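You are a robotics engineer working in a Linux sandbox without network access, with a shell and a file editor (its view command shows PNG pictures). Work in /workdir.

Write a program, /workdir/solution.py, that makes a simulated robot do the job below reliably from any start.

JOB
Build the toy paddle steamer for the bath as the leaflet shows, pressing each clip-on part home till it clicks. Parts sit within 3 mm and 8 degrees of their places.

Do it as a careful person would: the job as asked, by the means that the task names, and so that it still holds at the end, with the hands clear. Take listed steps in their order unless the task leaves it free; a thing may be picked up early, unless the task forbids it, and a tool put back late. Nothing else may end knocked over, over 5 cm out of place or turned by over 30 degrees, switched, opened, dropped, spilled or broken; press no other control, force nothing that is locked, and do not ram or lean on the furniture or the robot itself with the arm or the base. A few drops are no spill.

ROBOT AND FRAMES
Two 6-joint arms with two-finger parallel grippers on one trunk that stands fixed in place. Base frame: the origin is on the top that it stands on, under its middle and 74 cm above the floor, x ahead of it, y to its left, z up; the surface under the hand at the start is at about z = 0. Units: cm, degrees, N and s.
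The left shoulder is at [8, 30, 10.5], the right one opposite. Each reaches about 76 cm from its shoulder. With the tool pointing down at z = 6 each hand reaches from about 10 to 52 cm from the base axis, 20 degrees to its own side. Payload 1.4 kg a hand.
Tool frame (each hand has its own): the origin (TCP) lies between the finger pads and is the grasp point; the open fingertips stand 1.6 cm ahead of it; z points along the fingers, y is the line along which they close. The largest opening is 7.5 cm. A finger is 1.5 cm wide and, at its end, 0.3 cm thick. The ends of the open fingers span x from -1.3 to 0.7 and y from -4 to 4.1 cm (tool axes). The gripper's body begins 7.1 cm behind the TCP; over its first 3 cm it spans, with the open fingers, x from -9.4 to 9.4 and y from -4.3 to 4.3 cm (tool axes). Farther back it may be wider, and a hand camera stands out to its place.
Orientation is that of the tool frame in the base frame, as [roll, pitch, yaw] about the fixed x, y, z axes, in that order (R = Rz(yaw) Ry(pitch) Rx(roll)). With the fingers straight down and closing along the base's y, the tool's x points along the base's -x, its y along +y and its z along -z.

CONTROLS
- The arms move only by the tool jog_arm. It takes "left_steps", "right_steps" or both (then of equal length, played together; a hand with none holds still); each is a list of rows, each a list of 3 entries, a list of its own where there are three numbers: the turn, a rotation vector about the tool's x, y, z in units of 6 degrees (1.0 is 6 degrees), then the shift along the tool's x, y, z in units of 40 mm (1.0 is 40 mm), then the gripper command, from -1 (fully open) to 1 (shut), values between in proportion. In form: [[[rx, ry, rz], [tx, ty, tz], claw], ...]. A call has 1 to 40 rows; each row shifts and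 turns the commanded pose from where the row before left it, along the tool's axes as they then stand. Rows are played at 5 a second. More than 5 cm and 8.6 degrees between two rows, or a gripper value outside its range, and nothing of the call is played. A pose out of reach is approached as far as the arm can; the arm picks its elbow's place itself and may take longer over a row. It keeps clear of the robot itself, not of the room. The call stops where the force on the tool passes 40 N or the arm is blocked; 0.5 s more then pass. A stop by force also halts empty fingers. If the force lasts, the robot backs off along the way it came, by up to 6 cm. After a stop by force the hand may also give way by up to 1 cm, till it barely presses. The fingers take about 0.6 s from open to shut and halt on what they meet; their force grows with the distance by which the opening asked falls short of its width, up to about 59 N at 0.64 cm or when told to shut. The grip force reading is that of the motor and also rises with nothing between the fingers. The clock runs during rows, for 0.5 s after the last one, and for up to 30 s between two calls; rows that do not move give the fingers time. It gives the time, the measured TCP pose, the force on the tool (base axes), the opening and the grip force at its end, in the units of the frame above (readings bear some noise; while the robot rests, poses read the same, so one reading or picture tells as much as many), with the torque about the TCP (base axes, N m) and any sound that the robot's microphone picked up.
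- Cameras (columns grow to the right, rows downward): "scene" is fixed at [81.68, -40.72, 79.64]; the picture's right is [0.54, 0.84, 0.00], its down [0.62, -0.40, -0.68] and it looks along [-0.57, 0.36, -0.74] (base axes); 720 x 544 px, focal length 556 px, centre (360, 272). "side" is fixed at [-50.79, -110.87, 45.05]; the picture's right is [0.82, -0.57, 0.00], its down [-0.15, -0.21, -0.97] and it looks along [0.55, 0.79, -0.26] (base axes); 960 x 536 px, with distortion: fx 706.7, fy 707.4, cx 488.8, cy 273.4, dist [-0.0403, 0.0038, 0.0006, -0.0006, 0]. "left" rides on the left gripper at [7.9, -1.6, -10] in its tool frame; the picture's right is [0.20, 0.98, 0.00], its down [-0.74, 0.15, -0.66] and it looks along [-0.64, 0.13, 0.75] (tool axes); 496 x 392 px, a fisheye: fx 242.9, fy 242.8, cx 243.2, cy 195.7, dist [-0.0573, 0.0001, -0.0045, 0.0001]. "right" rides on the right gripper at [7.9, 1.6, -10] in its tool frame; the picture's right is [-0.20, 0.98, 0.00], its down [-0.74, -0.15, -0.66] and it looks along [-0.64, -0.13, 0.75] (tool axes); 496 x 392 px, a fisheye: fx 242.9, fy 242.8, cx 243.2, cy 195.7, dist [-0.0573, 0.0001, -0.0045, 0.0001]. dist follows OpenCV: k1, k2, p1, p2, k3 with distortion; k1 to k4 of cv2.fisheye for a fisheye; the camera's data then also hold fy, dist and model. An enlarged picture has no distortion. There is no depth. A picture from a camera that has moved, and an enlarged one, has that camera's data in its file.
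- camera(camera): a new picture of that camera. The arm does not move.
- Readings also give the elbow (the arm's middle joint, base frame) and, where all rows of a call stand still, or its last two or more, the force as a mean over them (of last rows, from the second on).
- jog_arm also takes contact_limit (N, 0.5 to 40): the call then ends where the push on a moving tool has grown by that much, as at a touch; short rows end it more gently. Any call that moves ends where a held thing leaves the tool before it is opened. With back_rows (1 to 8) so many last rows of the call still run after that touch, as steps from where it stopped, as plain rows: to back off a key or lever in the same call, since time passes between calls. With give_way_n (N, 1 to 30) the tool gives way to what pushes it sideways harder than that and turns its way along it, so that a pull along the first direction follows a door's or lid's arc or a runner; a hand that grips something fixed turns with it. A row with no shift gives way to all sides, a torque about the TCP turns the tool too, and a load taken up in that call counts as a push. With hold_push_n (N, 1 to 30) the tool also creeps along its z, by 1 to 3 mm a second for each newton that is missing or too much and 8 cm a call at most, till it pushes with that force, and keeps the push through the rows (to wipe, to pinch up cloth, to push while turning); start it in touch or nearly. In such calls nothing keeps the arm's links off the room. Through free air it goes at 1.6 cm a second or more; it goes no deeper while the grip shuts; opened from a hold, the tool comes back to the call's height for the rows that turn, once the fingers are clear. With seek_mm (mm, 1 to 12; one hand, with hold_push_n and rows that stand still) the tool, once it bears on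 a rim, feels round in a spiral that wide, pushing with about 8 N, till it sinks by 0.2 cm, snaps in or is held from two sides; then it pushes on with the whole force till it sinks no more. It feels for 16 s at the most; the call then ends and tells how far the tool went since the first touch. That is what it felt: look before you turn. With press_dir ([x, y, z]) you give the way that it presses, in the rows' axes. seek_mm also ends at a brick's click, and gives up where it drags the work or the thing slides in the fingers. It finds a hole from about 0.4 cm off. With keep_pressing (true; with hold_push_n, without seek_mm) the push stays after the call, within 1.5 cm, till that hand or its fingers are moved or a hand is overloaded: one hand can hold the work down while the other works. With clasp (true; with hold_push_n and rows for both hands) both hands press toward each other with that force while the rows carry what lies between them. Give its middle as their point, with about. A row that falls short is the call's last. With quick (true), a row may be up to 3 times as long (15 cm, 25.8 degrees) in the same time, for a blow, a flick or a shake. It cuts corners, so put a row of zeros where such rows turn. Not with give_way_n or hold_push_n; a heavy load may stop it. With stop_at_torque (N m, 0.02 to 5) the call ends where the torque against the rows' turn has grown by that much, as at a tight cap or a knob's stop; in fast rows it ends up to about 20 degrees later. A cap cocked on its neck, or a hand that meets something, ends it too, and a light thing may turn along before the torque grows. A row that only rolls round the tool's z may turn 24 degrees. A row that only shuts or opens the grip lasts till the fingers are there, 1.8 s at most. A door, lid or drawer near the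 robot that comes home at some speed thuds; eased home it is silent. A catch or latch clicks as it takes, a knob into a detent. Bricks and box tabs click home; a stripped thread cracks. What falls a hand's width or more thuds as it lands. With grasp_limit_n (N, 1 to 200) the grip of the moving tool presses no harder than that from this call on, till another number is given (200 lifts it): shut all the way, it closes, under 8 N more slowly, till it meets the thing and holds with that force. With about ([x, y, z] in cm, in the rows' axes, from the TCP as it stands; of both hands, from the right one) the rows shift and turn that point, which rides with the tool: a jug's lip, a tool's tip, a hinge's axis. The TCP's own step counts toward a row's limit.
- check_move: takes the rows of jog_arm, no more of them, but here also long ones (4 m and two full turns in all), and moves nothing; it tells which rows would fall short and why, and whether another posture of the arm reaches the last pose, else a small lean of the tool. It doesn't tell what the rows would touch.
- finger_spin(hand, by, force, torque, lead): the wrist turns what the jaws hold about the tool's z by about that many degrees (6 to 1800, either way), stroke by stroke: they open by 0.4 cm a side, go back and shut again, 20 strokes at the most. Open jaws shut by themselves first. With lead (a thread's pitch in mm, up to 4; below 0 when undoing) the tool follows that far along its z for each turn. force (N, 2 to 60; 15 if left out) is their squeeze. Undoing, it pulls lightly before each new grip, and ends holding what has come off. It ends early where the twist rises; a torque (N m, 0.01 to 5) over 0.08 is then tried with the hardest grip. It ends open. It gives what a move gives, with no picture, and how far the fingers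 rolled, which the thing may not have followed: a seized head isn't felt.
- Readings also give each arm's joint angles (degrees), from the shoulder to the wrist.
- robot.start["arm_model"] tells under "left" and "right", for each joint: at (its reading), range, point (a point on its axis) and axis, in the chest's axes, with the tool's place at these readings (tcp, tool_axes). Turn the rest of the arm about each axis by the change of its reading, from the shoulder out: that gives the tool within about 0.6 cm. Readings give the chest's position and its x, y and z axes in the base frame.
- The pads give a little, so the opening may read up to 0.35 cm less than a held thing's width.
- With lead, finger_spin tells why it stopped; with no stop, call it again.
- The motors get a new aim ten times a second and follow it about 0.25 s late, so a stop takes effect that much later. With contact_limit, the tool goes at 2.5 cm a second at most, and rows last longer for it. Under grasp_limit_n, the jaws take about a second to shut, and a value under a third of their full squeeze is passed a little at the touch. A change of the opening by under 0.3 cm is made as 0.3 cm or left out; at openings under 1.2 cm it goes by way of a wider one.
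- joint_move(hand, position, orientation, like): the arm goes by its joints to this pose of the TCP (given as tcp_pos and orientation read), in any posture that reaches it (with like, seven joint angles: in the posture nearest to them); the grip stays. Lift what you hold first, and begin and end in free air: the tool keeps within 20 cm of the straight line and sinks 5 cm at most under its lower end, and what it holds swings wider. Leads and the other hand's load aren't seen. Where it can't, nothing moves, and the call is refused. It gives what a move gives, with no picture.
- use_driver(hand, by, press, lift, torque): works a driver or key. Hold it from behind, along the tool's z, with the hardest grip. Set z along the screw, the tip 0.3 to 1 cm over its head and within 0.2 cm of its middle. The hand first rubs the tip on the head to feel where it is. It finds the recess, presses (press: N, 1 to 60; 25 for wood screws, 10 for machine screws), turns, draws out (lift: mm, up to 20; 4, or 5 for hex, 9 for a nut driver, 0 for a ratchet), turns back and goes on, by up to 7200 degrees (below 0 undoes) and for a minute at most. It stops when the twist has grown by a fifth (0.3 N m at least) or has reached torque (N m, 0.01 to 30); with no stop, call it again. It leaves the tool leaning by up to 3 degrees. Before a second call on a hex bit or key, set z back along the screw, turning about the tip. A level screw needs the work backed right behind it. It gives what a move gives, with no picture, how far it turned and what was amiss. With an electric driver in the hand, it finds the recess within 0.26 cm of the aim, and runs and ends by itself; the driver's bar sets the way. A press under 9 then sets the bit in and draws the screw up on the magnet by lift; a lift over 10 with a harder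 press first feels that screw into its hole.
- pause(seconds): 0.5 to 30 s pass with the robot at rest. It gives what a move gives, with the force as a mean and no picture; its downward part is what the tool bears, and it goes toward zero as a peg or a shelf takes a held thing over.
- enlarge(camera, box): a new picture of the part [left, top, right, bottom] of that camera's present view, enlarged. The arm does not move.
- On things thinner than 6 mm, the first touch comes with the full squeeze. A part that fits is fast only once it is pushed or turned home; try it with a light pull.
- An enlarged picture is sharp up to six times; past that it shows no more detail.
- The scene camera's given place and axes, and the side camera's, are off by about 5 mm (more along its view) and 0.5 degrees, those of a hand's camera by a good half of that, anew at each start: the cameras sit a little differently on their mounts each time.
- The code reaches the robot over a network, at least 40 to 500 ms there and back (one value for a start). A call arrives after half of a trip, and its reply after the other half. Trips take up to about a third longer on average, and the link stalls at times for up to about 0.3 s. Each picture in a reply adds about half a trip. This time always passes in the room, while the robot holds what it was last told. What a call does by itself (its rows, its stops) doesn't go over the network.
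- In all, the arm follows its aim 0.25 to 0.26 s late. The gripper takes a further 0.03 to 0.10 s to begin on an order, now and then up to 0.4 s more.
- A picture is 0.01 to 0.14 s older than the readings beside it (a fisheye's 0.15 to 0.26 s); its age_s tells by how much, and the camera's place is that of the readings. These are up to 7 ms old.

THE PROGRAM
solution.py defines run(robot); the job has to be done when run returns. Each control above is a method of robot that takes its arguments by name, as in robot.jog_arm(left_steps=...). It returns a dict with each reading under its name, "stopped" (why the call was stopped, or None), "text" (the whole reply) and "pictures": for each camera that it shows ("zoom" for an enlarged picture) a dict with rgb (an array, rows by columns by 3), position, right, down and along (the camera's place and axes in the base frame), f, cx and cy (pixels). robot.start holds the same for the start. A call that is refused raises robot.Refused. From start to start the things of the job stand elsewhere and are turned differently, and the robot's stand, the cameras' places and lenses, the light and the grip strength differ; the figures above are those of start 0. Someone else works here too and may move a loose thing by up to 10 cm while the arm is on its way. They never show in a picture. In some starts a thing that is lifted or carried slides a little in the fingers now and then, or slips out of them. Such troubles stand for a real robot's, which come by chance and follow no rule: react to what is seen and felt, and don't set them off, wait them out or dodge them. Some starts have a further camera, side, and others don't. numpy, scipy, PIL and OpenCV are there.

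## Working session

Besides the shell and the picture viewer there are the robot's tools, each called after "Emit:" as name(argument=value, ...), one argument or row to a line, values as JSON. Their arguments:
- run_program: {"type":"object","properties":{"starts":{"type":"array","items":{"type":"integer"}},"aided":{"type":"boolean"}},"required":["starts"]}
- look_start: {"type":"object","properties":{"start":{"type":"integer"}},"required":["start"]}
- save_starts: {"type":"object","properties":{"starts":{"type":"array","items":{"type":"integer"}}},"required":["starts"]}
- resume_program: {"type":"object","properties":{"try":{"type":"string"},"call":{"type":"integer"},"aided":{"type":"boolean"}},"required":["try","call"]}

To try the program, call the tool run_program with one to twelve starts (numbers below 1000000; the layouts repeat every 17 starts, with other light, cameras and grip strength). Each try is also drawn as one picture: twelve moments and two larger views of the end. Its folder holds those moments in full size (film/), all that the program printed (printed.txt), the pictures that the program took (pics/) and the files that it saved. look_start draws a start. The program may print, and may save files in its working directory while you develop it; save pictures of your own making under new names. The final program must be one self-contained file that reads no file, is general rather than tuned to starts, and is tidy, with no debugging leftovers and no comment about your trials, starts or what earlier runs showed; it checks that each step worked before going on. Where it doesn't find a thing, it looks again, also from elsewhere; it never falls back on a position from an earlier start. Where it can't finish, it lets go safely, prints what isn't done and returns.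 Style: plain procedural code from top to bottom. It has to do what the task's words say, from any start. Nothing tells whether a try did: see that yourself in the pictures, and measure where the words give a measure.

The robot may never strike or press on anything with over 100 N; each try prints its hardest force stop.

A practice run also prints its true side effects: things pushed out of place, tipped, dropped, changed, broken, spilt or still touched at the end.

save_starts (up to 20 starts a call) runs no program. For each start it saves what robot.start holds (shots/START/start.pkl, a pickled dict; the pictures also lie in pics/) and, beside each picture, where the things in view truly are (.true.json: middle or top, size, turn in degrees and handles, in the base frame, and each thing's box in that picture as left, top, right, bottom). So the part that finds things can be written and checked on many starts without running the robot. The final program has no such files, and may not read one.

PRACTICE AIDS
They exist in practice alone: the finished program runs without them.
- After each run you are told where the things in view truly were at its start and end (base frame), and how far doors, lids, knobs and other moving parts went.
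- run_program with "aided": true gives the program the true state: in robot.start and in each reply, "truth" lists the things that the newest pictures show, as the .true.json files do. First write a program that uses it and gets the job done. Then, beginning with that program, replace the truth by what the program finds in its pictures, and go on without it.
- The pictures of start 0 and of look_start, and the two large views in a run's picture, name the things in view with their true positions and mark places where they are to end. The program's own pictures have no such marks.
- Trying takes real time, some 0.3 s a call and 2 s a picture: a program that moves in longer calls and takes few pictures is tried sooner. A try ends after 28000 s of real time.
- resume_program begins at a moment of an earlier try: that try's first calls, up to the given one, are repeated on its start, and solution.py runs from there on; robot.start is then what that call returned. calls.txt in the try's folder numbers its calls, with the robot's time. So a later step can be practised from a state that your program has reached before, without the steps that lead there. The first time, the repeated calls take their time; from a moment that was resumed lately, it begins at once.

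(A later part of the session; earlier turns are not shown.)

```bash
cd /workdir && cat p/60_grasp.py p/63_close.py p/25_parts.py
```

```text
# ---------------------------------------------------------------- choosing how to take and turn a part

# Where a part may be pinched: the point, the turn about z of the closing line from y, and the width there.
BITES = dict(
    motor=[((0, 0, z), turn, width) for z in (1.6, 2.3) for turn, width in ((0, 2.8), (90, 3.2))],
    ballast=[((0, 0, 1.19), 0, 2.58)],
    shaft=[((0, 0, 0), 90, 1.7)],
    deck=[((0.4, 0, 1.0), 0, 3.93)],
    mast=[((0, 0, 4.5), 0, 1.19), ((0, 0, 7.0), 0, 0.69)],
    lantern=[((0, 0, 2.6), 0, 1.7), ((0, 0, 1.4), 0, 1.37)],
    barrel=[((0, 0, 1.29), 0, 1.7), ((0, 0, 1.75), 0, 1.7)],
    knob=[((0, 0, 2.15), 0, 0.55), ((0, 0, 2.09), 90, 2.8), ((0, 0, 0.75), 90, 1.2), ((0, 0, 0.75), 0, 1.2)],
    cabin=[((x, 0, 1.9), 0, 4.9) for x in (-1.5, 0, 1.5)],
    guard=[((0, 0, 1.1), 0, 2.3), ((0, 0, 2.7), 90, 0.88), ((0, 0, 2.7), 0, 0.88)],
    wheelhouse=[((0, 0, 1.3), 0, 3.38), ((0, 0, 1.3), 90, 2.58)],
    funnel=[((0, 0, 2.3), 0, 2.05), ((0, 0, 3.4), 0, 2.09)],
    ring=[((0, 0, 0.39), 0, 2.59)],
    roof=[((0, 0, 0.42), 0, 3.58)],
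    basket=[((0, 0, 0.9), 0, 2.28)],
    flag=[((0, 0, 1.1), turn, 1.39) for turn in (0, 30, -30, 45, -45, 60, -60)])

# Where a lying part may also be pinched between its top and its foot: the point and the width there.
END_BITES = dict(guard=((3.9, 0, 0.39), 0.78), funnel=((0, 0, 2.3), 4.6), lantern=((0, 0, 1.95), 3.9),
                 barrel=((0, 0, 1.3), 2.6), knob=((0, 0, 1.4), 2.8), flag=((0, 0, 1.0), 2.0), basket=((0, 0, 0.75), 1.5))

# Points of the finger's pad in the tool's x and z, and how far each lies from the pad's edge.
PADS = ((0, 0.65, 0.62), (0, 1.0, 0.33), (0.28, 1.0, 0.33), (-0.55, 1.0, 0.33), (0.42, 1.14, 0.19), (-0.05, 1.14, 0.19),
        (-0.62, 1.14, 0.19))
ROOM_TO_TAKE, ROOM_TO_LEAVE = 1.0, 0.6
HOVER, RUN_UP = 0.35, 1.2


@cache
def grasps(kind):
    """The tool's poses in the part's frame, the width that each holds, and a price for being less sure.

    The price also tells how narrowly the closing fingers pass the wider bits of the part.
    """
    bites, found = [(point, rz(turn), width, 0) for point, turn, width in BITES[kind]], []
    if kind in END_BITES:
        bites.append((END_BITES[kind][0], rx(90), END_BITES[kind][1], 1))
    for point, across, width, endwise in bites:
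        beside = np.abs((skin(kind) - point) @ across[:, 1]) - width / 2
        wider = skin(kind)[(beside > 0.15) & (beside < 0.6)][:1500]
        for half in (rz(0),) if kind in ROUND and not endwise else (rz(0), rz(180)):
            for a in range(0, 15 if endwise and kind in ROUND else 360, 5):
                R = across @ half @ ry(a) if endwise else half @ across @ ry(a)
                for x, z, inset in PADS:
                    G = pose(R, point - R @ (x, 0, z))
                    u, _, w = (apply(inv(G), wider) - FINGER[0, 0] * UP).T
                    past = np.max([w, u - FINGER[0, 2] + 0.05 * w, 0.78 * (FINGER[0, 1] - u) + 0.62 * w], 0).min(initial=9)
                    if past > 0.05:
                        found.append((G, width, 0.22 / inset + 0.15 / width + 0.08 / past + 0.6 * endwise))
    return tuple(np.array(column) for column in zip(*found))


@cache
def twins(kind):
    """The moves of a part in its own frame that make no difference to it."""
    turns = SYMMETRIES[kind]
    if kind in ROUND:
        turns = [R @ rz(a) for R in turns for a in range(0, 360, 15)]
    middle = SHAPES[kind]["middle"] * (0, 0, 1)
    return np.array([pose(R, middle - R @ middle) for R in turns])


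def levelled(kind, T):
    """T, with a part that spins freely spun so that a line to close along is level."""
    if kind == "shaft":
        return T @ pose(ry(np.degrees(np.arctan2(T[2, 0], T[2, 2]))))
    if kind in ROUND:
        return T @ pose(rz(np.degrees(np.arctan2(T[2, 1], T[2, 0]))))
    return T


def crowding(world, tools):
    """How much nearer to the robot's shoulders or trunk the hand is at each pose than it safely may be."""
    shoulders = np.array([frames_of(arm)[0, :3, 3] for arm in world["arms"].values()])
    posts, palm = np.vstack([shoulders, shoulders.mean(0) - (6, 0, 0)]) - 3.5 * UP, tools[:, :3] @ (-3, 0, -8, 1)
    return np.maximum((16.5, 16.5, 13.5) - norm(palm[:, None] - posts), 0).max(1)


def hand_prices(arm, field, tools, openings, lift):
    """The price of having the hand at each pose and of lifting it from there; infinite where it can't be done."""
    q, prices = posture(arm, tools), np.full(len(tools), np.inf)
    k = np.flatnonzero(leeway(q) > 1)
    free = np.minimum(leeway(q[k]), leeway(posture(arm, shift(0, 0, lift) @ tools[k])))
    fits = (free > 1) & (hand_clearance(field, tools[k], openings[k], HAND[:16]) > 0.04)
    k, free = k[fits], free[fits]
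    gap = np.minimum(hand_clearance(field, tools[k], openings[k]), arm_clearance(field, frames_of(arm, q[k])))
    k, free, gap = k[gap > 0.04], free[gap > 0.04], gap[gap > 0.04]
    far = np.maximum(norm(tools[k, :2, 3] - arm["shoulder"][:2, 3]) - 40, 0)
    prices[k] = (0.06 / gap + 2.5 / (free + 2) + 0.004 * far ** 2 + 0.4 * (1 + tools[k, 2, 2])
                 + 0.15 * crowding(arm["world"], tools[k]) ** 2)
    return prices


def seating_prices(arm, tools, point):
    """What is added where a part is to be seated at the point: for a low view, and for a push that bends the wrist."""
    sight = unit(point - (tools @ mount(arm))[:, :3, 3])
    lever = jacobian(arm, np.tile(point, (len(tools), 1)), posture(arm, tools))[:, 2, 3:]
    return 2.5 * (1 + sight[:, 2]) ** 2 + (lever ** 2).sum(1) / 200


def grip_prices(world, field, kind, poses, step=None):
    """For poses of a part that differ only in place and heading: the price of each grasp with each hand.

    With a step, the poses are on its seat. Gives the prices and the twins that they hold for, by pose, hand and grasp.
    """
    G, width, price = grasps(kind)
    lift, spare = (step["entry"] + HOVER + RUN_UP, ROOM_TO_LEAVE) if step else (2.0, ROOM_TO_TAKE)
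    T = (poses[0] @ twins(kind))[:, None] @ G
    twin, g = np.nonzero((T[..., 2, 2] < -0.2) & (np.abs(T[..., 2, 1]) < 0.6))
    T = T[twin, g]
    floor = apply(poses[0], SHAPES[kind]["V"])[:, 2].min()
    own = hand_clearance(own_field(kind, poses[0], -99 if step or len(poses) == 1 else floor), T, width[g] + ROOM_TO_TAKE)
    twin, g, T, own = (a[own > 0.03] for a in (twin, g, T, own))
    base = price[g] * (1.5 if step else 1) + (T[:, 2, 1] / 0.45) ** 2 + 0.02 / own
    prices, best = np.full((len(poses), 2, len(G)), np.inf, np.float32), np.zeros((len(poses), 2, len(G)), np.int8)
    for s, P in enumerate(poses):
        tools = P @ inv(poses[0]) @ T
        for h, arm in enumerate(world["arms"].values()):
            total = base + hand_prices(arm, field, tools, width[g] + spare, lift)
            order = np.flatnonzero(total < np.inf)
            if step:
                total[order] += seating_prices(arm, tools[order], P[:3, 3])
            order = order[np.argsort(-total[order])]
            prices[s, h, g[order]], best[s, h, g[order]] = total[order], twin[order]
    return prices, best


# The directions in a part's frame that point up when it lies on its side.
LYING = dict(knob=[(0, 1, -0.225)], flag=[(0.225, 1, 0), (0.225, -1, 0)], lantern=[(1, 0, 0.065)],
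             wheelhouse=[(0, 1, 0), (1, 0, 0)], cabin=[(0, 1, 0), (0, -1, 0)], guard=[(0, 1, 0)], motor=[(0, 1, 0)],
             shaft=[], deck=[], ring=[])


def rest_at(kind, R):
    """The pose, turned like this, in which a part touches a flat top at z = 0 over the origin."""
    return pose(R, -np.r_[(R @ (SHAPES[kind]["middle"] * UP))[:2], (SHAPES[kind]["V"] @ R[2]).min()])


def rests(kind):
    """The ways in which a part can stand or lie on a flat top: upright first."""
    return [levelled(kind, rest_at(kind, turn_between(unit(up), UP))) for up in [UP] + LYING.get(kind, [(1, 0, 0)])]


def free_spots(world, field, kind, shunned, number=9):
    """Flat, empty places on the board or the table where a part can be set down, spread well apart and from a point."""
    ring = RINGS[min(np.searchsorted(RINGS * CELL, SHAPES[kind]["radius"] + 1.2), len(RINGS) - 1)]
    high = field["layers"][..., list(RINGS).index(ring)]
    low = cv2.erode(world["ground"], np.ones((2 * ring + 1, 2 * ring + 1), np.uint8))
    tall = cv2.distanceTransform((field["layers"][..., 0] < 1.8).astype(np.uint8), cv2.DIST_L2, 3) * CELL
    i, j = (5 * a for a in np.nonzero(((high - low < 0.02) & (high < 1))[::5, ::5]))
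    spots = np.c_[CORNER + CELL * (np.c_[i, j] + 0.5), high[i, j]]
    reach = np.array([norm(spots[:, :2] - arm["shoulder"][:2, 3]) for arm in world["arms"].values()]).min(0)
    worth = np.minimum(tall[i, j], 7) - 0.25 * np.abs(reach - 34) + 2 * spots[:, 2]
    worth[(spots[:, 0] < 12) | (spots[:, 0] > 52) | (np.abs(apply(inv(world["boat"]), spots)[:, 0]) > 37)] = -99
    worth[tall[i, j] < SHAPES[kind]["radius"] + 1] = -99
    if shunned is not None:
        worth[norm(spots - shunned) < 12] = -99
    chosen = []
    while len(chosen) < number and len(worth) and worth.max() > -50:
        chosen.append(spots[worth.argmax()])
        worth[norm(spots - chosen[-1]) < 8] = -99
    return chosen


def stopovers(world, field, part, step, aside):
    """Yields groups of poses in which a part may be let go on its way, each with the step if they are on its pin."""
    kind = part["kind"]
    full = 360 // min(len(SYMMETRIES[kind]), 2)
    if kind in ("knob", "flag") and not aside:
        yield [seat_of(world, step) @ pose(rz(a)) for a in range(15, full, 15)], step
    spots = free_spots(world, field, kind, middle_of(kind, part["T"]) if aside else None)
    for k, rest in enumerate(rests(kind) if spots else ()):
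        headings = range(0, 360, 20) if k else (0, 7) if kind in ROUND else range(0, full, 20)
        yield [pose(rz(a), spot) @ rest for spot in spots for a in headings], None


def plan_move(world, part, step, aside=False):
    """The first move of the cheapest way to get a part to its seat, with stopovers where they help; or nothing.

    With aside, the part is only to be put out of the way, ready for its step. As a last resort, a part that leans is
    set down as it is, to fall flat.
    """
    kind, field = part["kind"], room(world, part)
    ends, steps, start = [seat_of(world, step)], [step], levelled(kind, part["T"])
    (take,), (taken,) = grip_prices(world, field, kind, [start])
    prices, placed = grip_prices(world, room(world, part, step) if aside else field, kind, ends, step)
    take, first = take + part["failed"], prices + (np.inf if aside else 0)
    if np.isinf(take.min()) or np.isinf(prices.min()):
        return None
    for poses, on_pin in stopovers(world, field, part, step, aside):
        if (take + first).min() < (5 if len(ends) == 1 else 11):
            break
        ends, steps = ends + poses, steps + [on_pin] * len(poses)
        prices, placed = (np.concatenate(both) for both in
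                          zip((prices, placed), grip_prices(world, field, kind, poses, on_pin)))
        first = np.concatenate([prices[:1], prices[1:] + np.inf])
        for _ in range(3):
            first[1:] = prices[1:] + 0.5 + (prices[1:] + first.min(0)).min((1, 2), keepdims=True)
        first[0] += np.inf if aside else 0
    poses = [pose(rz(a), spot) @ rest_at(kind, start[:3, :3]) for a in range(0, 360, 30)
             for spot in (free_spots(world, field, kind, None, 3) if np.isinf((take + first).min()) else ())]
    if poses and part["moves"] < 5:
        ends, steps = poses, [None] * len(poses)
        prices, placed = grip_prices(world, field, kind, poses)
        first = prices + 20
    total = take + first
    s, h, g = np.unravel_index(total.argmin(), total.shape)
    if np.isinf(total[s, h, g]):
        return None
    note("plan", kind, "take %.2f (best %.2f) put %.2f total %.2f (seat best %.2f)" % (take[h, g], take.min(), prices[s, h, g], total[s, h, g], prices[0].min()), "h", h, "g", g, grasps(kind)[1][g], "end", s + 999 * (steps[0] is None), len(ends), ends[s][:3, 3], ends[s][2, 2])  #DEV
    return dict(part=part, arm=list(world["arms"].values())[h], grasp=grasps(kind)[0][g], width=grasps(kind)[1][g],
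                start=start @ twins(kind)[taken[h, g]], end=ends[s] @ twins(kind)[placed[s, h, g]], step=steps[s],
                last=s == 0 and steps[s] is step, price=total[s, h, g], arms=list(world["arms"].values()))


def seat_of(world, step):
    """The pose in which the step's part is home."""
    return world["boat"] @ shift(*step["seat"])


def take_price(world, part, field):
    return grip_prices(world, field, part["kind"], [levelled(part["kind"], part["T"])])[0].min()


# ---------------------------------------------------------------- seeing parts from close by

def black_end_found(view, result, prior, others):
    """A funnel's outline is nearly the same either way round: this is the fit whose colours match."""
    shape = SHAPES["funnel"]
    T = result["T"] @ pose(rx(180), 2 * shape["middle"])
    if colour_match(view, shape, T, others)[0] < colour_match(view, shape, result["T"], others)[0] + 0.1:
        return result
    note("FUNNEL FLIPPED")  #DEV
    return fit([view], [(shape, HERE)], T, prior, 0.15, others, count=500)


def refit(view, kind, T, prior, reach, others, turn=180):
    """Fits a part that is expected at T; if need be, also further afield and turned by up to turn. Gives the fit, or nothing."""
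    shape, point = SHAPES[kind], middle_of(kind, T)
    start = shift(*slide(view, [(shape, T)], others, reach)) @ T
    results = [fit([view], [(shape, HERE)], S, prior, r, others, mean=T) for S, r in ((T, 0.5 * reach), (start, 0.2))]
    result = max(results, key=lambda r: r["support"])
    if result["support"] < 0.6:
        looks = (T @ twins(kind))[:, :3, :3].reshape(-1, 9)
        found = search(view, kind, point, 1 + 1.5 * reach,
                       lambda R: (R.reshape(-1, 9) @ looks.T).max(1) > 0.99 + 2 * np.cos(np.radians(turn)), others, 0.7)
        if found["score"] > GOOD and alike(kind, found["T"], T, 9, turn + 1):
            lead = 0.05 if alike(kind, found["T"], T, 9, 35) or result["support"] < 0.45 else 0.12
            result = found if found["support"] > result["support"] + lead else result
    if result["points"] > 30:
        result = fit([view], [(shape, HERE)], result["T"], prior * 0.5, 0.06, others, count=500, rounds=2)
        result["T"] = nearest_twin(kind, result["T"], T)
    if kind == "funnel":
        result = black_end_found(view, result, prior, others)
    note("refit", kind, "support %.2f n %d" % (result["support"], result["points"]),  #DEV
         np.degrees(difference(result["T"], T, shape["middle"])[:3]), difference(result["T"], T, shape["middle"])[3:])  #DEV
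    show("refit_" + kind, view, [(shape, result["T"])], others)  #DEV
    return result if result["support"] > 0.45 and result["points"] > 30 else None


def lose(part, T):
    """Forgets the pose of a part that isn't where it was thought to be, at T."""
    note("LOST", part["kind"])  #DEV
    part.update(T=None, seated=False, fast=False, last=middle_of(part["kind"], T), failed=0)


def look_at(world, arm, part, reach):
    """Renews the pose of a loose part from where the hand is, or forgets it. Tells whether it was seen."""
    kind, others = part["kind"], jaws(arm) + bodies(world, part)
    view = hand_view(arm, middle_of(kind, part["T"]), SHAPES[kind]["radius"] + 2 * reach + 0.5)
    keep("at_" + kind, view, others, kind=kind, expected=part["T"], tool=tool(arm), reach=reach, boat=world["boat"])  #DEV
    free = refit(view, kind, part["T"], spread(5, (reach, reach, 0.3)), reach, others)
    if free:
        resting = rested(world, view, kind, free, others) or free
        deeper = middle_of(kind, free["T"]) - middle_of(kind, resting["T"])
        trust = 1 if resting["support"] > free["support"] + 0.02 else 0.7 * np.exp(-(norm(deeper) / 0.7) ** 4)
        part["T"] = lifted(world, view, kind, shift(*deeper * (1 - trust)) @ resting["T"])
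    elif shown(view, kind, part["T"], others) > 0.4:
        lose(part, part["T"])
    return bool(free)


def look_round(world, arm, point, without):
    """Takes the hand's bearings, and renews the poses of the loose parts next to the point that are in plain view."""
    view = hand_view(arm, point, 40)
    locate(world, arm, view, landmarks_of(world), point)
    for part in loose_parts(world):
        kind = part["kind"]
        if (part is not without and norm(apply(part["T"], skin(kind)[:200]) - point).min() < SHAPES[without["kind"]]["radius"] + 3
                and shown(view, kind, part["T"], jaws(arm) + bodies(world, part)) > 0.75):
            look_at(world, arm, part, 0.8)


def look_in_hand(world, arm):
    """Renews the pose of the held part in the hand. Tells whether it was seen there.

    Unless the part has slid, its distance from the camera is a blend of what is seen and of how it was taken.
    """
    part, T = arm["held"], tool(arm)
    kind, axes = part["kind"], np.kron(np.eye(2), T[:3, :3])
    expected = T @ part["grip"]
    view, others = hand_view(arm, middle_of(kind, expected), SHAPES[kind]["radius"] + 1.5), jaws(arm)[:3] + bodies(world)
    keep("hand_" + kind, view, others, kind=kind, expected=expected, tool=T, gap=arm["gap"], bite=part["bite"], hand=arm["hand"])  #DEV
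    prior = axes @ spread((0.2, 3, 0.2), (0.1, 0.04, 0.1)) @ axes.T
    result = arm["gap"] > 0.2 and refit(view, kind, expected, prior, 0.4, others, 35 if kind == "ballast" else 100)
    if result:
        off, sight = apply(T, part["taken"]) - middle_of(kind, result["T"]), unit(middle_of(kind, expected) - view["T"][:3, 3])
        trust = np.exp(-(norm(np.cross(off, sight)) / 0.25) ** 4 - (off @ sight / 0.5) ** 4)
        back = sight * (off @ sight) * trust * (0.65 if kind in ("ballast", "motor") else 0.4)
        part["grip"] = inv(T) @ shift(*back) @ result["T"]
    return bool(result)


def settled(world, arm, view, part):
    """The pose that a seated part has within its play."""
    kind = part["kind"]
    prior = spread((1.5, 1.5, 0.1) if kind == "mast" else (0.3, 0.3, 1), (0.07, 0.07, 0.03))
    result = fit([view], [(SHAPES[kind], HERE)], part["T"], prior, 0.15, jaws(arm) + bodies(world, part), np.zeros(3),
                 count=600, rounds=2)
    note("   settled", kind, "%.2f n %d" % (result["support"], result["points"]), np.degrees(difference(result["T"], part["T"], np.zeros(3))[:3]), difference(result["T"], part["T"], np.zeros(3))[3:])  #DEV
    return result["T"] if result["support"] > 0.45 else part["T"]


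def look_at_boat(world, arm, base, point, radius, loaded=False):
    """Gives the move by which a seated part, the base, is seen off its nominal pose.

    The hand takes its bearings from the picture, unless it is loaded and bends; then the bend is part of the move.
    """
    view, move = hand_view(arm, point, radius), HERE
    marks = landmarks_of(world) if radius > 12 else boat_marks(world)
    if loaded or not locate(world, arm, view, marks, point):
        for reach in (0.5, 0.1):
            result = fit([view], marks, move, spread(1, 0.4), reach, hiding(world, arm, marks), point, HERE, 600, 2)
            move = result["T"] if result["support"] > 0.3 else move
        note("   boat support %.2f" % result["support"], np.degrees(difference(move, HERE, point)[:3]), difference(move, HERE, point)[3:])  #DEV
        show("loaded", view, [(s, move @ T) for s, T in marks], hiding(world, arm, marks))  #DEV
        view["T"] = inv(move) @ view["T"]
    return move @ settled(world, arm, view, base) @ inv(base["T"])


def right_side_up(world, part):
    """The ballast is nearly a cube: a look square onto its upper face tells which way its short side lies."""
    shape, top = SHAPES["ballast"], part["T"][:3, np.abs(part["T"][2, :3]).argmax()]
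    arm = view_from_above(world, middle_of("ballast", part["T"]), 2, facing=top * np.sign(top[2]))
    if look_at(world, arm, part, 0.8):
        view, others = hand_view(arm, middle_of("ballast", part["T"]), 3), jaws(arm) + bodies(world, part)
        turned = [part["T"] @ pose(R, shape["middle"] - R @ shape["middle"]) for R in (rx(0), rx(90), ry(90))]
        results = [fit([view], [(shape, HERE)], T, spread((0.7, 0.7, 5), 0.5), 0.3, others, count=500, rounds=4) for T in turned]
        note("   ballast sides", [(round(float(r["support"]), 2), round(float(r["T"][2, 2]), 2)) for r in results], unit(view["T"][:3, 3] - part["T"][:3, 3]))  #DEV
        part["T"] = turned[np.argmax([result["support"] for result in results])]
        look_at(world, arm, part, 0.3)


SHAPES = {name: mesh(solids) for name, solids in dict(
    hull=hull_shape(), deck=deck_shape(), motor=motor_shape(), ballast=ballast_shape(), shaft=shaft_shape(),
    mast=mast_shape(), lantern=lantern_shape(), barrel=barrel_shape(), knob=knob_shape(), cabin=cabin_shape(),
    guard=guard_shape(), wheelhouse=wheelhouse_shape(), funnel=funnel_shape(), ring=ring_shape(), roof=roof_shape(),
    basket=basket_shape(), flag=flag_shape(), board=board_shape()).items()}
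FINGERS = {1: mesh(finger_shape()), -1: mesh(mirrored(*finger_shape())[3:])}
PALM = mesh([box(-9.6, 2.0, -4.4, 4.4, -9, -5.9, "hand")])
ROUND = ("mast", "lantern", "barrel", "funnel", "ring", "roof", "basket")
HERE = np.eye(4)
UP = np.array([0, 0, 1.0])
BOARD_TOP = 0.9

# The leaflet's steps in their order: the part, what takes it, its seat in the boat's frame,
# and how far above the seat it comes free.
LEAFLET = [dict(zip(("kind", "onto", "seat", "entry"), step)) for step in (
    ("motor", "hull", (-6.9, 0, 0.5), 0.62), ("ballast", "hull", (3.5, 0, 0.5), 0.62),
    ("shaft", "hull", (-0.5, 0, 3.05), 1.1),
    ("deck", "hull", (0, 0, 3.96), 1.84),
    ("mast", "hull", (9.5, 0, 4.36), 1.19), ("lantern", "hull", (-10.9, 0, 4.36), 1.19),
    ("barrel", "deck", (6.98, 0, 4.36), 0.5), ("knob", "motor", (-6.9, 0, 4.6), 1.2),
    ("cabin", "deck", (0.4, 0, 4.36), 1.16),
    ("guard", "deck", (-0.5, 5.5, 4.36), 0.69), ("guard", "deck", (-0.5, -5.5, 4.36), 0.69),
    ("wheelhouse", "cabin", (3.5, 0, 7.34), 0.7),
    ("funnel", "cabin", (0.1, 0, 7.34), 1.02), ("funnel", "cabin", (-2.9, 0, 7.34), 1.02),
    ("ring", "guard", (-0.5, 5.5, 6.44), 0.9), ("ring", "guard", (-0.5, -5.5, 6.44), 0.9),
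    ("roof", "wheelhouse", (3.5, 0, 9.72), 0.61),
    ("basket", "mast", (9.5, 0, 9.86), 3.69), ("flag", "mast", (9.5, 0, 12.35), 1.2))]
```

```bash
cd /workdir && cat p/80_job.py p/75_drag.py p/90_run.py x/dev_main.py p/85_dev.py
```

```text
# ---------------------------------------------------------------- the job

def last_step(part):
    return [step for step in LEAFLET if step["kind"] == part["kind"]][-1]


def put_aside(world, part):
    """Moves a loose part to a free spot. Tells whether there was a way to try."""
    move = plan_move(world, part, last_step(part), True)
    if move:
        carry(world, move)
    return bool(move)


def save_from_the_boat(world, step):
    """Moves the later parts aside that the growing boat would make hard to take."""
    for part in loose_parts(world):
        if part["T"] is not None and part["kind"] != step["kind"] and part["moves"] < 3:
            x, y, _ = apply(inv(world["boat"]), middle_of(part["kind"], part["T"]))
            later = take_price(world, part, room(world, part, last_step(part))) if abs(x) < 18 and y > -12 else 0
            if later > 3 and later > take_price(world, part, room(world, part)) + 1.2:
                put_aside(world, part)


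def clear_the_way(world, part, step, price):
    """Moves a loose part aside that keeps this one from being put on for less than the price. Tells if there was one."""
    ends = middle_of(part["kind"], part["T"]), seat_of(world, step)[:3, 3]
    near = [(norm(ends - middle_of(p["kind"], p["T"])).min() - SHAPES[p["kind"]]["radius"], p)
            for p in loose_parts(world) if p is not part and p["moves"] < 3]
    near = [p for distance, p in sorted(near, key=lambda pair: pair[0])[:5] if distance < 13]
    for gone in [[p] for p in near] + [near]:
        rest = dict(world, parts=[p for p in world["parts"] if not any(p is other for other in gone)])
        freed = plan_move(rest, part, step)
        if freed and freed["price"] < price and any(put_aside(world, other) for other in gone):
            return True
    return False


def on_the_seat(world, step):
    """The loose parts that lie where the step's part has to go."""
    points = apply(seat_of(world, step), skin(step["kind"])[:600])
    return [part for part in loose_parts(world)
            if norm(apply(part["T"], skin(part["kind"])[:300])[:, None] - points).min() < 0.3]


def find_again(world, part):
    """Looks for a part whose place isn't known: round its last place first, then everywhere."""
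    kind, last = part["kind"], part["last"]
    note("FIND", kind, last)  #DEV
    part["last"] = None
    for choice in range(3 if last is not None else 0):
        if part["T"] is None:
            point = np.r_[last[:2], min(last[2], room(world)["layers"][cells(CORNER, CELLS, last)][0] + 1)]
            arm = view_from_above(world, point, 6, choice)
            for place in [point] + sightings(world, arm, kind, point):
                score, _, T = identify(world, arm, [kind], place, 1.5, True)
                if score > SURE:
                    part["T"] = T
                    return
                if score > FAINT:
                    world["leads"].append((score, kind, middle_of(kind, T)))
            follow_leads(world)
    for lookouts in (LOOKOUTS, MORE_LOOKOUTS):
        for arm in world["arms"].values():
            if part["T"] is None:
                survey(world, arm, lookouts, True)
                follow_leads(world)


def inspect(world, part, choice):
    """Finds the poses of a part and its neighbours anew, from a clear view."""
    kind, before = part["kind"], part["T"]
    point = middle_of(kind, before)
    arm = view_from_above(world, point, SHAPES[kind]["radius"], choice)
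    look_round(world, arm, point, part)
    part["T"] = None
    score, _, T = identify(world, arm, [kind], point, 1.2, True)
    part["T"] = T if score > GOOD else before
    look_at(world, arm, part, 0.5)


def candidates(world, step):
    """The loose parts that may serve for a step. Lost parts are looked for first."""
    for part in missing(world):
        if part["T"] is None and (part["last"] is not None or part["kind"] == step["kind"] and part["searches"] < 2):
            part["searches"] += part["last"] is None
            find_again(world, part)
    for part in loose_parts(world):
        if part["kind"] == step["kind"] == "ballast":
            right_side_up(world, part)
    blocking = on_the_seat(world, step)
    for part in blocking:
        if part["kind"] != step["kind"] and part["T"] is not None:
            put_aside(world, part)
    return ([part for part in blocking if part["kind"] == step["kind"] and part["T"] is not None]
            or [part for part in loose_parts(world) if part["kind"] == step["kind"]])


def do_step(world, step):
    """Gets a part of the step's kind onto its seat, and home if it clips on. Gives that part, or nothing."""
    looks, seatings = 0, 0
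    for _ in range(16):
        parts = candidates(world, step)
        move = min(filter(None, (plan_move(world, part, step) for part in parts)), key=lambda m: m["price"], default=None)
        price = move["price"] if move else np.inf
        if price > 11 and any(clear_the_way(world, part, step, min(price - 3, 30)) for part in parts):
            continue
        if move:
            part = move["part"]
            carry(world, move)
            if part["seated"] and step["kind"] in CLIPS and not part["fast"]:
                press_home(world, part)
                seatings += 1
                part["seated"] &= part["fast"] or seatings > 1
            if part["seated"]:
                return part
        elif looks == 6:
            return None
        else:
            note("NO PLAN", step["kind"])  #DEV
            if parts and not (looks % 2 and drag(world, parts[looks // 2 % len(parts)])):
                inspect(world, parts[looks // 2 % len(parts)], looks // 2)
            looks += 1
    return None


def due(world):
    """The leaflet's steps whose seats are still empty."""
    return [step for step in LEAFLET if not any(
        part["seated"] and part["kind"] == step["kind"] and norm((part["T"] - seat_of(world, step))[:3, 3]) < 1
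        for part in world["parts"])]


def build(world):
    """Does the steps that are due in the leaflet's order, and stops at one that fails."""
    for step in due(world):
        k = LEAFLET.index(step)  #DEV
        if RESUME and not RESUME[1] <= k < RESUME[2]: continue  #DEV
        save(world, "w%02d%s.pkl" % (k, "b" * os.path.exists("w%02d.pkl" % k)))  #DEV
        note("STEP", k, step["kind"], "rss", rss())  #DEV
        if step["kind"] in ("motor", "cabin", "guard"):
            save_from_the_boat(world, step)
        DEV["limit"] = DEV["call"] + 450 if "call" in DEV else 1e9  #DEV
        done = do_step(world, step)
        DEV["limit"] = 1e9  #DEV
        note("RESULT", step["kind"], bool(done), "fast", done and done["fast"], world["snap"], world["pop"])  #DEV
        if not done and step["kind"] not in ("deck", "mast", "cabin", "guard", "wheelhouse", "motor"): continue  #DEV
        if not done:
            return


def look_over(world):
    """Makes sure that the parts which only stand loose on the boat are still in their places."""
    note("STEP", 19, "look_over")  #DEV
    for part in world["parts"]:
        if part["seated"] and part["kind"] in ("barrel", "ring"):
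            arm = view_from_above(world, middle_of(part["kind"], part["T"]), SHAPES[part["kind"]]["radius"])
            part["seated"] = is_on(world, arm, part, part["T"])
# ---------------------------------------------------------------- sliding a part out of a corner

def plan_drag(world, part):
    """A way to slide a part by its top to where it can be taken: arm, tool's pose, point of contact and shift."""
    kind, field = part["kind"], room(world, part)
    points, middle = apply(part["T"], skin(kind)[:400]), middle_of(kind, part["T"])
    apart = norm((points - middle)[:, :2])
    point = np.r_[middle[:2], points[apart < apart.min() + 0.4, 2].max()]
    ground, ways, plans = cv2.erode(field["layers"][..., 0], np.ones((3, 3), np.uint8)), [], []
    for heading in range(0, 360, 30):
        for length in (2.5, 5, 8, 12):
            way = length * world["boat"][:3, :3] @ rz(heading)[:, 0]
            moved = points + np.linspace(0, 1, 25)[:, None, None] * way
            rub = (ground[cells(CORNER, CELLS, moved)] > moved[..., 2] + 0.15).mean(1)
            if rub.max() > rub[0] + 0.02:
                break
            ways.append((take_price(world, dict(part, T=shift(*way) @ part["T"]), field) + 0.1 * length, way))
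    for arm in world["arms"].values():
        tools = np.array([pose(R, point - R @ (TIP - np.clip(2.4 * R[2], -0.6, 0.6) * (1, 0, 0)))
                          for R in pointing(arm, point)])
        for price, way in sorted(ways, key=lambda pair: pair[0])[:12]:
            prices = np.max([hand_prices(arm, field, shift(*share * way) @ tools, np.zeros(len(tools)), 2.5)
                             for share in (0, 0.33, 0.67, 1)], 0)
            plans.append((price + prices.min(), arm, tools[prices.argmin()], point, way))
    return [plan[1:] for plan in sorted(plans, key=lambda plan: plan[0])[:6] if plan[0] < np.inf]


def drag(world, part):
    """Slides a part that can't be taken to a better place, with a fingertip on its top. Tells whether it tried."""
    kind, planned = part["kind"], part["T"]
    for arm, goal, point, way in plan_drag(world, part):
        note("PUSH", kind, arm["hand"], way, "tool z", goal[:3, 2], posture(arm, goal))  #DEV
        make_way(world, arm)
        if not allowed(arm, goal) or not travel(world, arm, raised(arm, posture(arm, goal), 4), 2):
            continue
        arm["lag"], off = np.zeros(6), np.zeros(3)
        look_round(world, arm, point, part)
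        for reach in (0.8, 0.3, 0.3):
            look_at(world, arm, part, reach)
            if part["T"] is None or not alike(kind, part["T"], planned, 1.5, 20):
                return True
            off = middle_of(kind, part["T"]) - middle_of(kind, planned)
            come_down(arm, shift(*off + UP) @ goal)
        jog(arm, [], 0, rest=3)
        if feel_down(arm, shift(*off) @ goal, -1.0, 0.25):
            start, push = tool(arm), 1.5 * unit(way) - 3 * UP
            for done in np.linspace(0, 1, int(norm(way)) + 2)[:, None] * way:
                if not bear(arm, shift(*done) @ start, point + done, push, 0.4) or norm(arm["force"][:2]) > 20:
                    break
                note("      drag", (tool(arm) - start)[:3, 3] - done, arm["force"])  #DEV
            part.update(T=shift(*(tool(arm) - start)[:2, 3], 0) @ part["T"], failed=0)
        rise_by(arm, 4)
        jog(arm, [], 2, rest=2)
        look_at(world, arm, part, 1.5)
        return True
    return False
def run(robot):
    world = {}
    if not set_up(robot, world):
        print("Not done: the boat was not found, so nothing is built.")
        return
    build(world)
    look_over(world)
    build(world)
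    for arm in world["arms"].values():
        travel(world, arm, own_side(arm, PARK))
    for step in due(world):
        print(f"Not done: the {step['kind']} is not on the {step['onto']}.")
    for part in world["parts"]:
        if part["seated"] and part["kind"] in CLIPS and not part["fast"]:
            print(f"Not sure: the {part['kind']} is in its place, but did not click.")
def run(robot):
    world = {}
    DEV["world"] = world; world["arms"] = {"left": dict(reply=robot.start)}
    if RESUME: world = restore(robot, RESUME[0])
    if not RESUME:
      world["ok"] = set_up(robot, world)
    if not world.get("ok", True):
        print("Not done: the boat was not found, so nothing is built.")
        return
    build(world)
    if not RESUME or RESUME[2] > 18:
      look_over(world)
    if len(due(world)) < 3:
      build(world)
    save(world, "w19.pkl")
    portrait(world)
    for arm in world["arms"].values():
        travel(world, arm, own_side(arm, PARK))
    for step in due(world):
        print(f"Not done: the {step['kind']} is not on the {step['onto']}.")
    for part in world["parts"]:
        if part["seated"] and part["kind"] in CLIPS and not part["fast"]:
            print(f"Not sure: the {part['kind']} is in its place, but did not click.")
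import pickle
np.set_printoptions(precision=2, suppress=True, linewidth=200)
DEV = dict(n=0, world=None, t0=time.time(), show=True)


def note(*a):
    w = DEV["world"]
    t = max(arm["reply"]["time_s"] for arm in w["arms"].values()) if w else 0
    with open("log.txt", "a") as f:
        print("%6.1f #%d c%.0f" % (t, DEV.get("call", 0), time.process_time()), *["%.2f" % x if isinstance(x, float) else x for x in a], file=f)


def rss():


def show(tag, view, bodies, others=()):
    if not DEV["show"]:
        return
    im = np.clip(view["image"] @ np.linalg.inv(OPPONENT).T, 0, 255).astype(np.uint8)
    if len(bodies):
        p = edge_points(view, bodies, others, 400)
        if len(p["uv"]):
            w, s = edge_peaks(view, p, 3)
            for uv, ok in zip(p["uv"] + .5, (s * np.exp(-.5 * (w / .8) ** 2)).sum(1) > .1):
                cv2.rectangle(im, (int(uv[0]), int(uv[1])), (int(uv[0]) + 1, int(uv[1]) + 1), (0, 255, 0) if ok else (255, 0, 255), -1)
    DEV["n"] += 1
    os.makedirs("d", exist_ok=True)
    cv2.imwrite("d/%03d_%s.jpg" % (DEV["n"], tag), im[:, :, ::-1], [cv2.IMWRITE_JPEG_QUALITY, 85])
    note("   pic", DEV["n"], tag)


def keep(tag, view, others=(), **data):
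    names = {id(s): k for k, s in SHAPES.items()}; names.update({id(FINGERS[1]): 1, id(FINGERS[-1]): -1, id(PALM): "palm"})
    os.makedirs("k", exist_ok=True); DEV["k"] = DEV.get("k", 0) + 1
    pickle.dump(dict(data, png=cv2.imencode(".png", DEV["rgb"])[1], view={k: v for k, v in view.items() if k != "image"}, call=DEV.get("call"),
                     others=[(names[id(s)], T) for s, T in others]), open("k/%03d_%s.pkl" % (DEV["k"], tag), "wb"))


def save(world, name="world.pkl"):
    robot = world["robot"]; world["call"] = DEV.get("call", 0); note("saved", name, "call", world["call"])
    for a in list(world["arms"].values()) + [world]: a["robot"] = None
    pickle.dump(world, open(name, "wb"))
    for a in list(world["arms"].values()) + [world]: a["robot"] = robot


def restore(robot, path):
    world = DEV["world"] = pickle.load(open(path, "rb"))
    world["robot"] = robot; robot.n = world.get("call", 0); world.setdefault("snap", 0); world.setdefault("pop", 0); world["ground"] = fixed_heights(world)
    for a in world["arms"].values(): a["robot"] = robot; a["world"] = world; a.setdefault("adrift", False)
    for p in world["parts"]: p.setdefault("moves", 0); p.setdefault("last", None); p.setdefault("searches", 0); p.setdefault("fast", p["seated"] and p["kind"] in CLIPS); p["failed"] = 0
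    return world


class Spy:
    """Logs what is unusual in the replies and keeps the truth."""
    KNOWN = ("tcp_pos", "orientation", "wrist_", "finger_gap", "gripper_force", "joint", "elbow", "chest", "time_s", "of its own", "mean force", "stops so far")

    def __init__(self, robot):
        self.robot, self.start, self.Refused, self.n = robot, robot.start, robot.Refused, 0

    def __getattr__(self, name):
        def call(**k):
            r = getattr(self.robot, name)(**k)
            self.n += 1; DEV["call"] = self.n
            if self.n > DEV.get("limit", 1e9) or os.path.exists("/workdir/STOP") or os.path.exists("STOP"): raise RuntimeError("dev limit")
            if "truth" in r: DEV["truth"] = r["truth"]
            odd = [l[:230] for l in r["text"].splitlines() if l.strip() and not l.startswith(("truth", "picture", "left_", "right_", "chest", "time_s", "stops so far")) and not any(x in l for x in ("cy of its own", "mean force", "joints allow")) and name != "check_move"]
            if odd: note("ODD", name, self.n, odd)
            return r
        return call


def portrait(world):
    point = apply(world["boat"], [0, 0, 8])
    for arm in world["arms"].values():
        q = gaze(arm, point, 32, 48, 0, 0, 15)
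        if leeway(q) > 0:
            make_way(world, arm); travel(world, arm, q, 0)
            view = hand_view(arm, point, 16)
            cv2.imwrite("end_%s.jpg" % arm["hand"], DEV["rgb"][:, :, ::-1])
```

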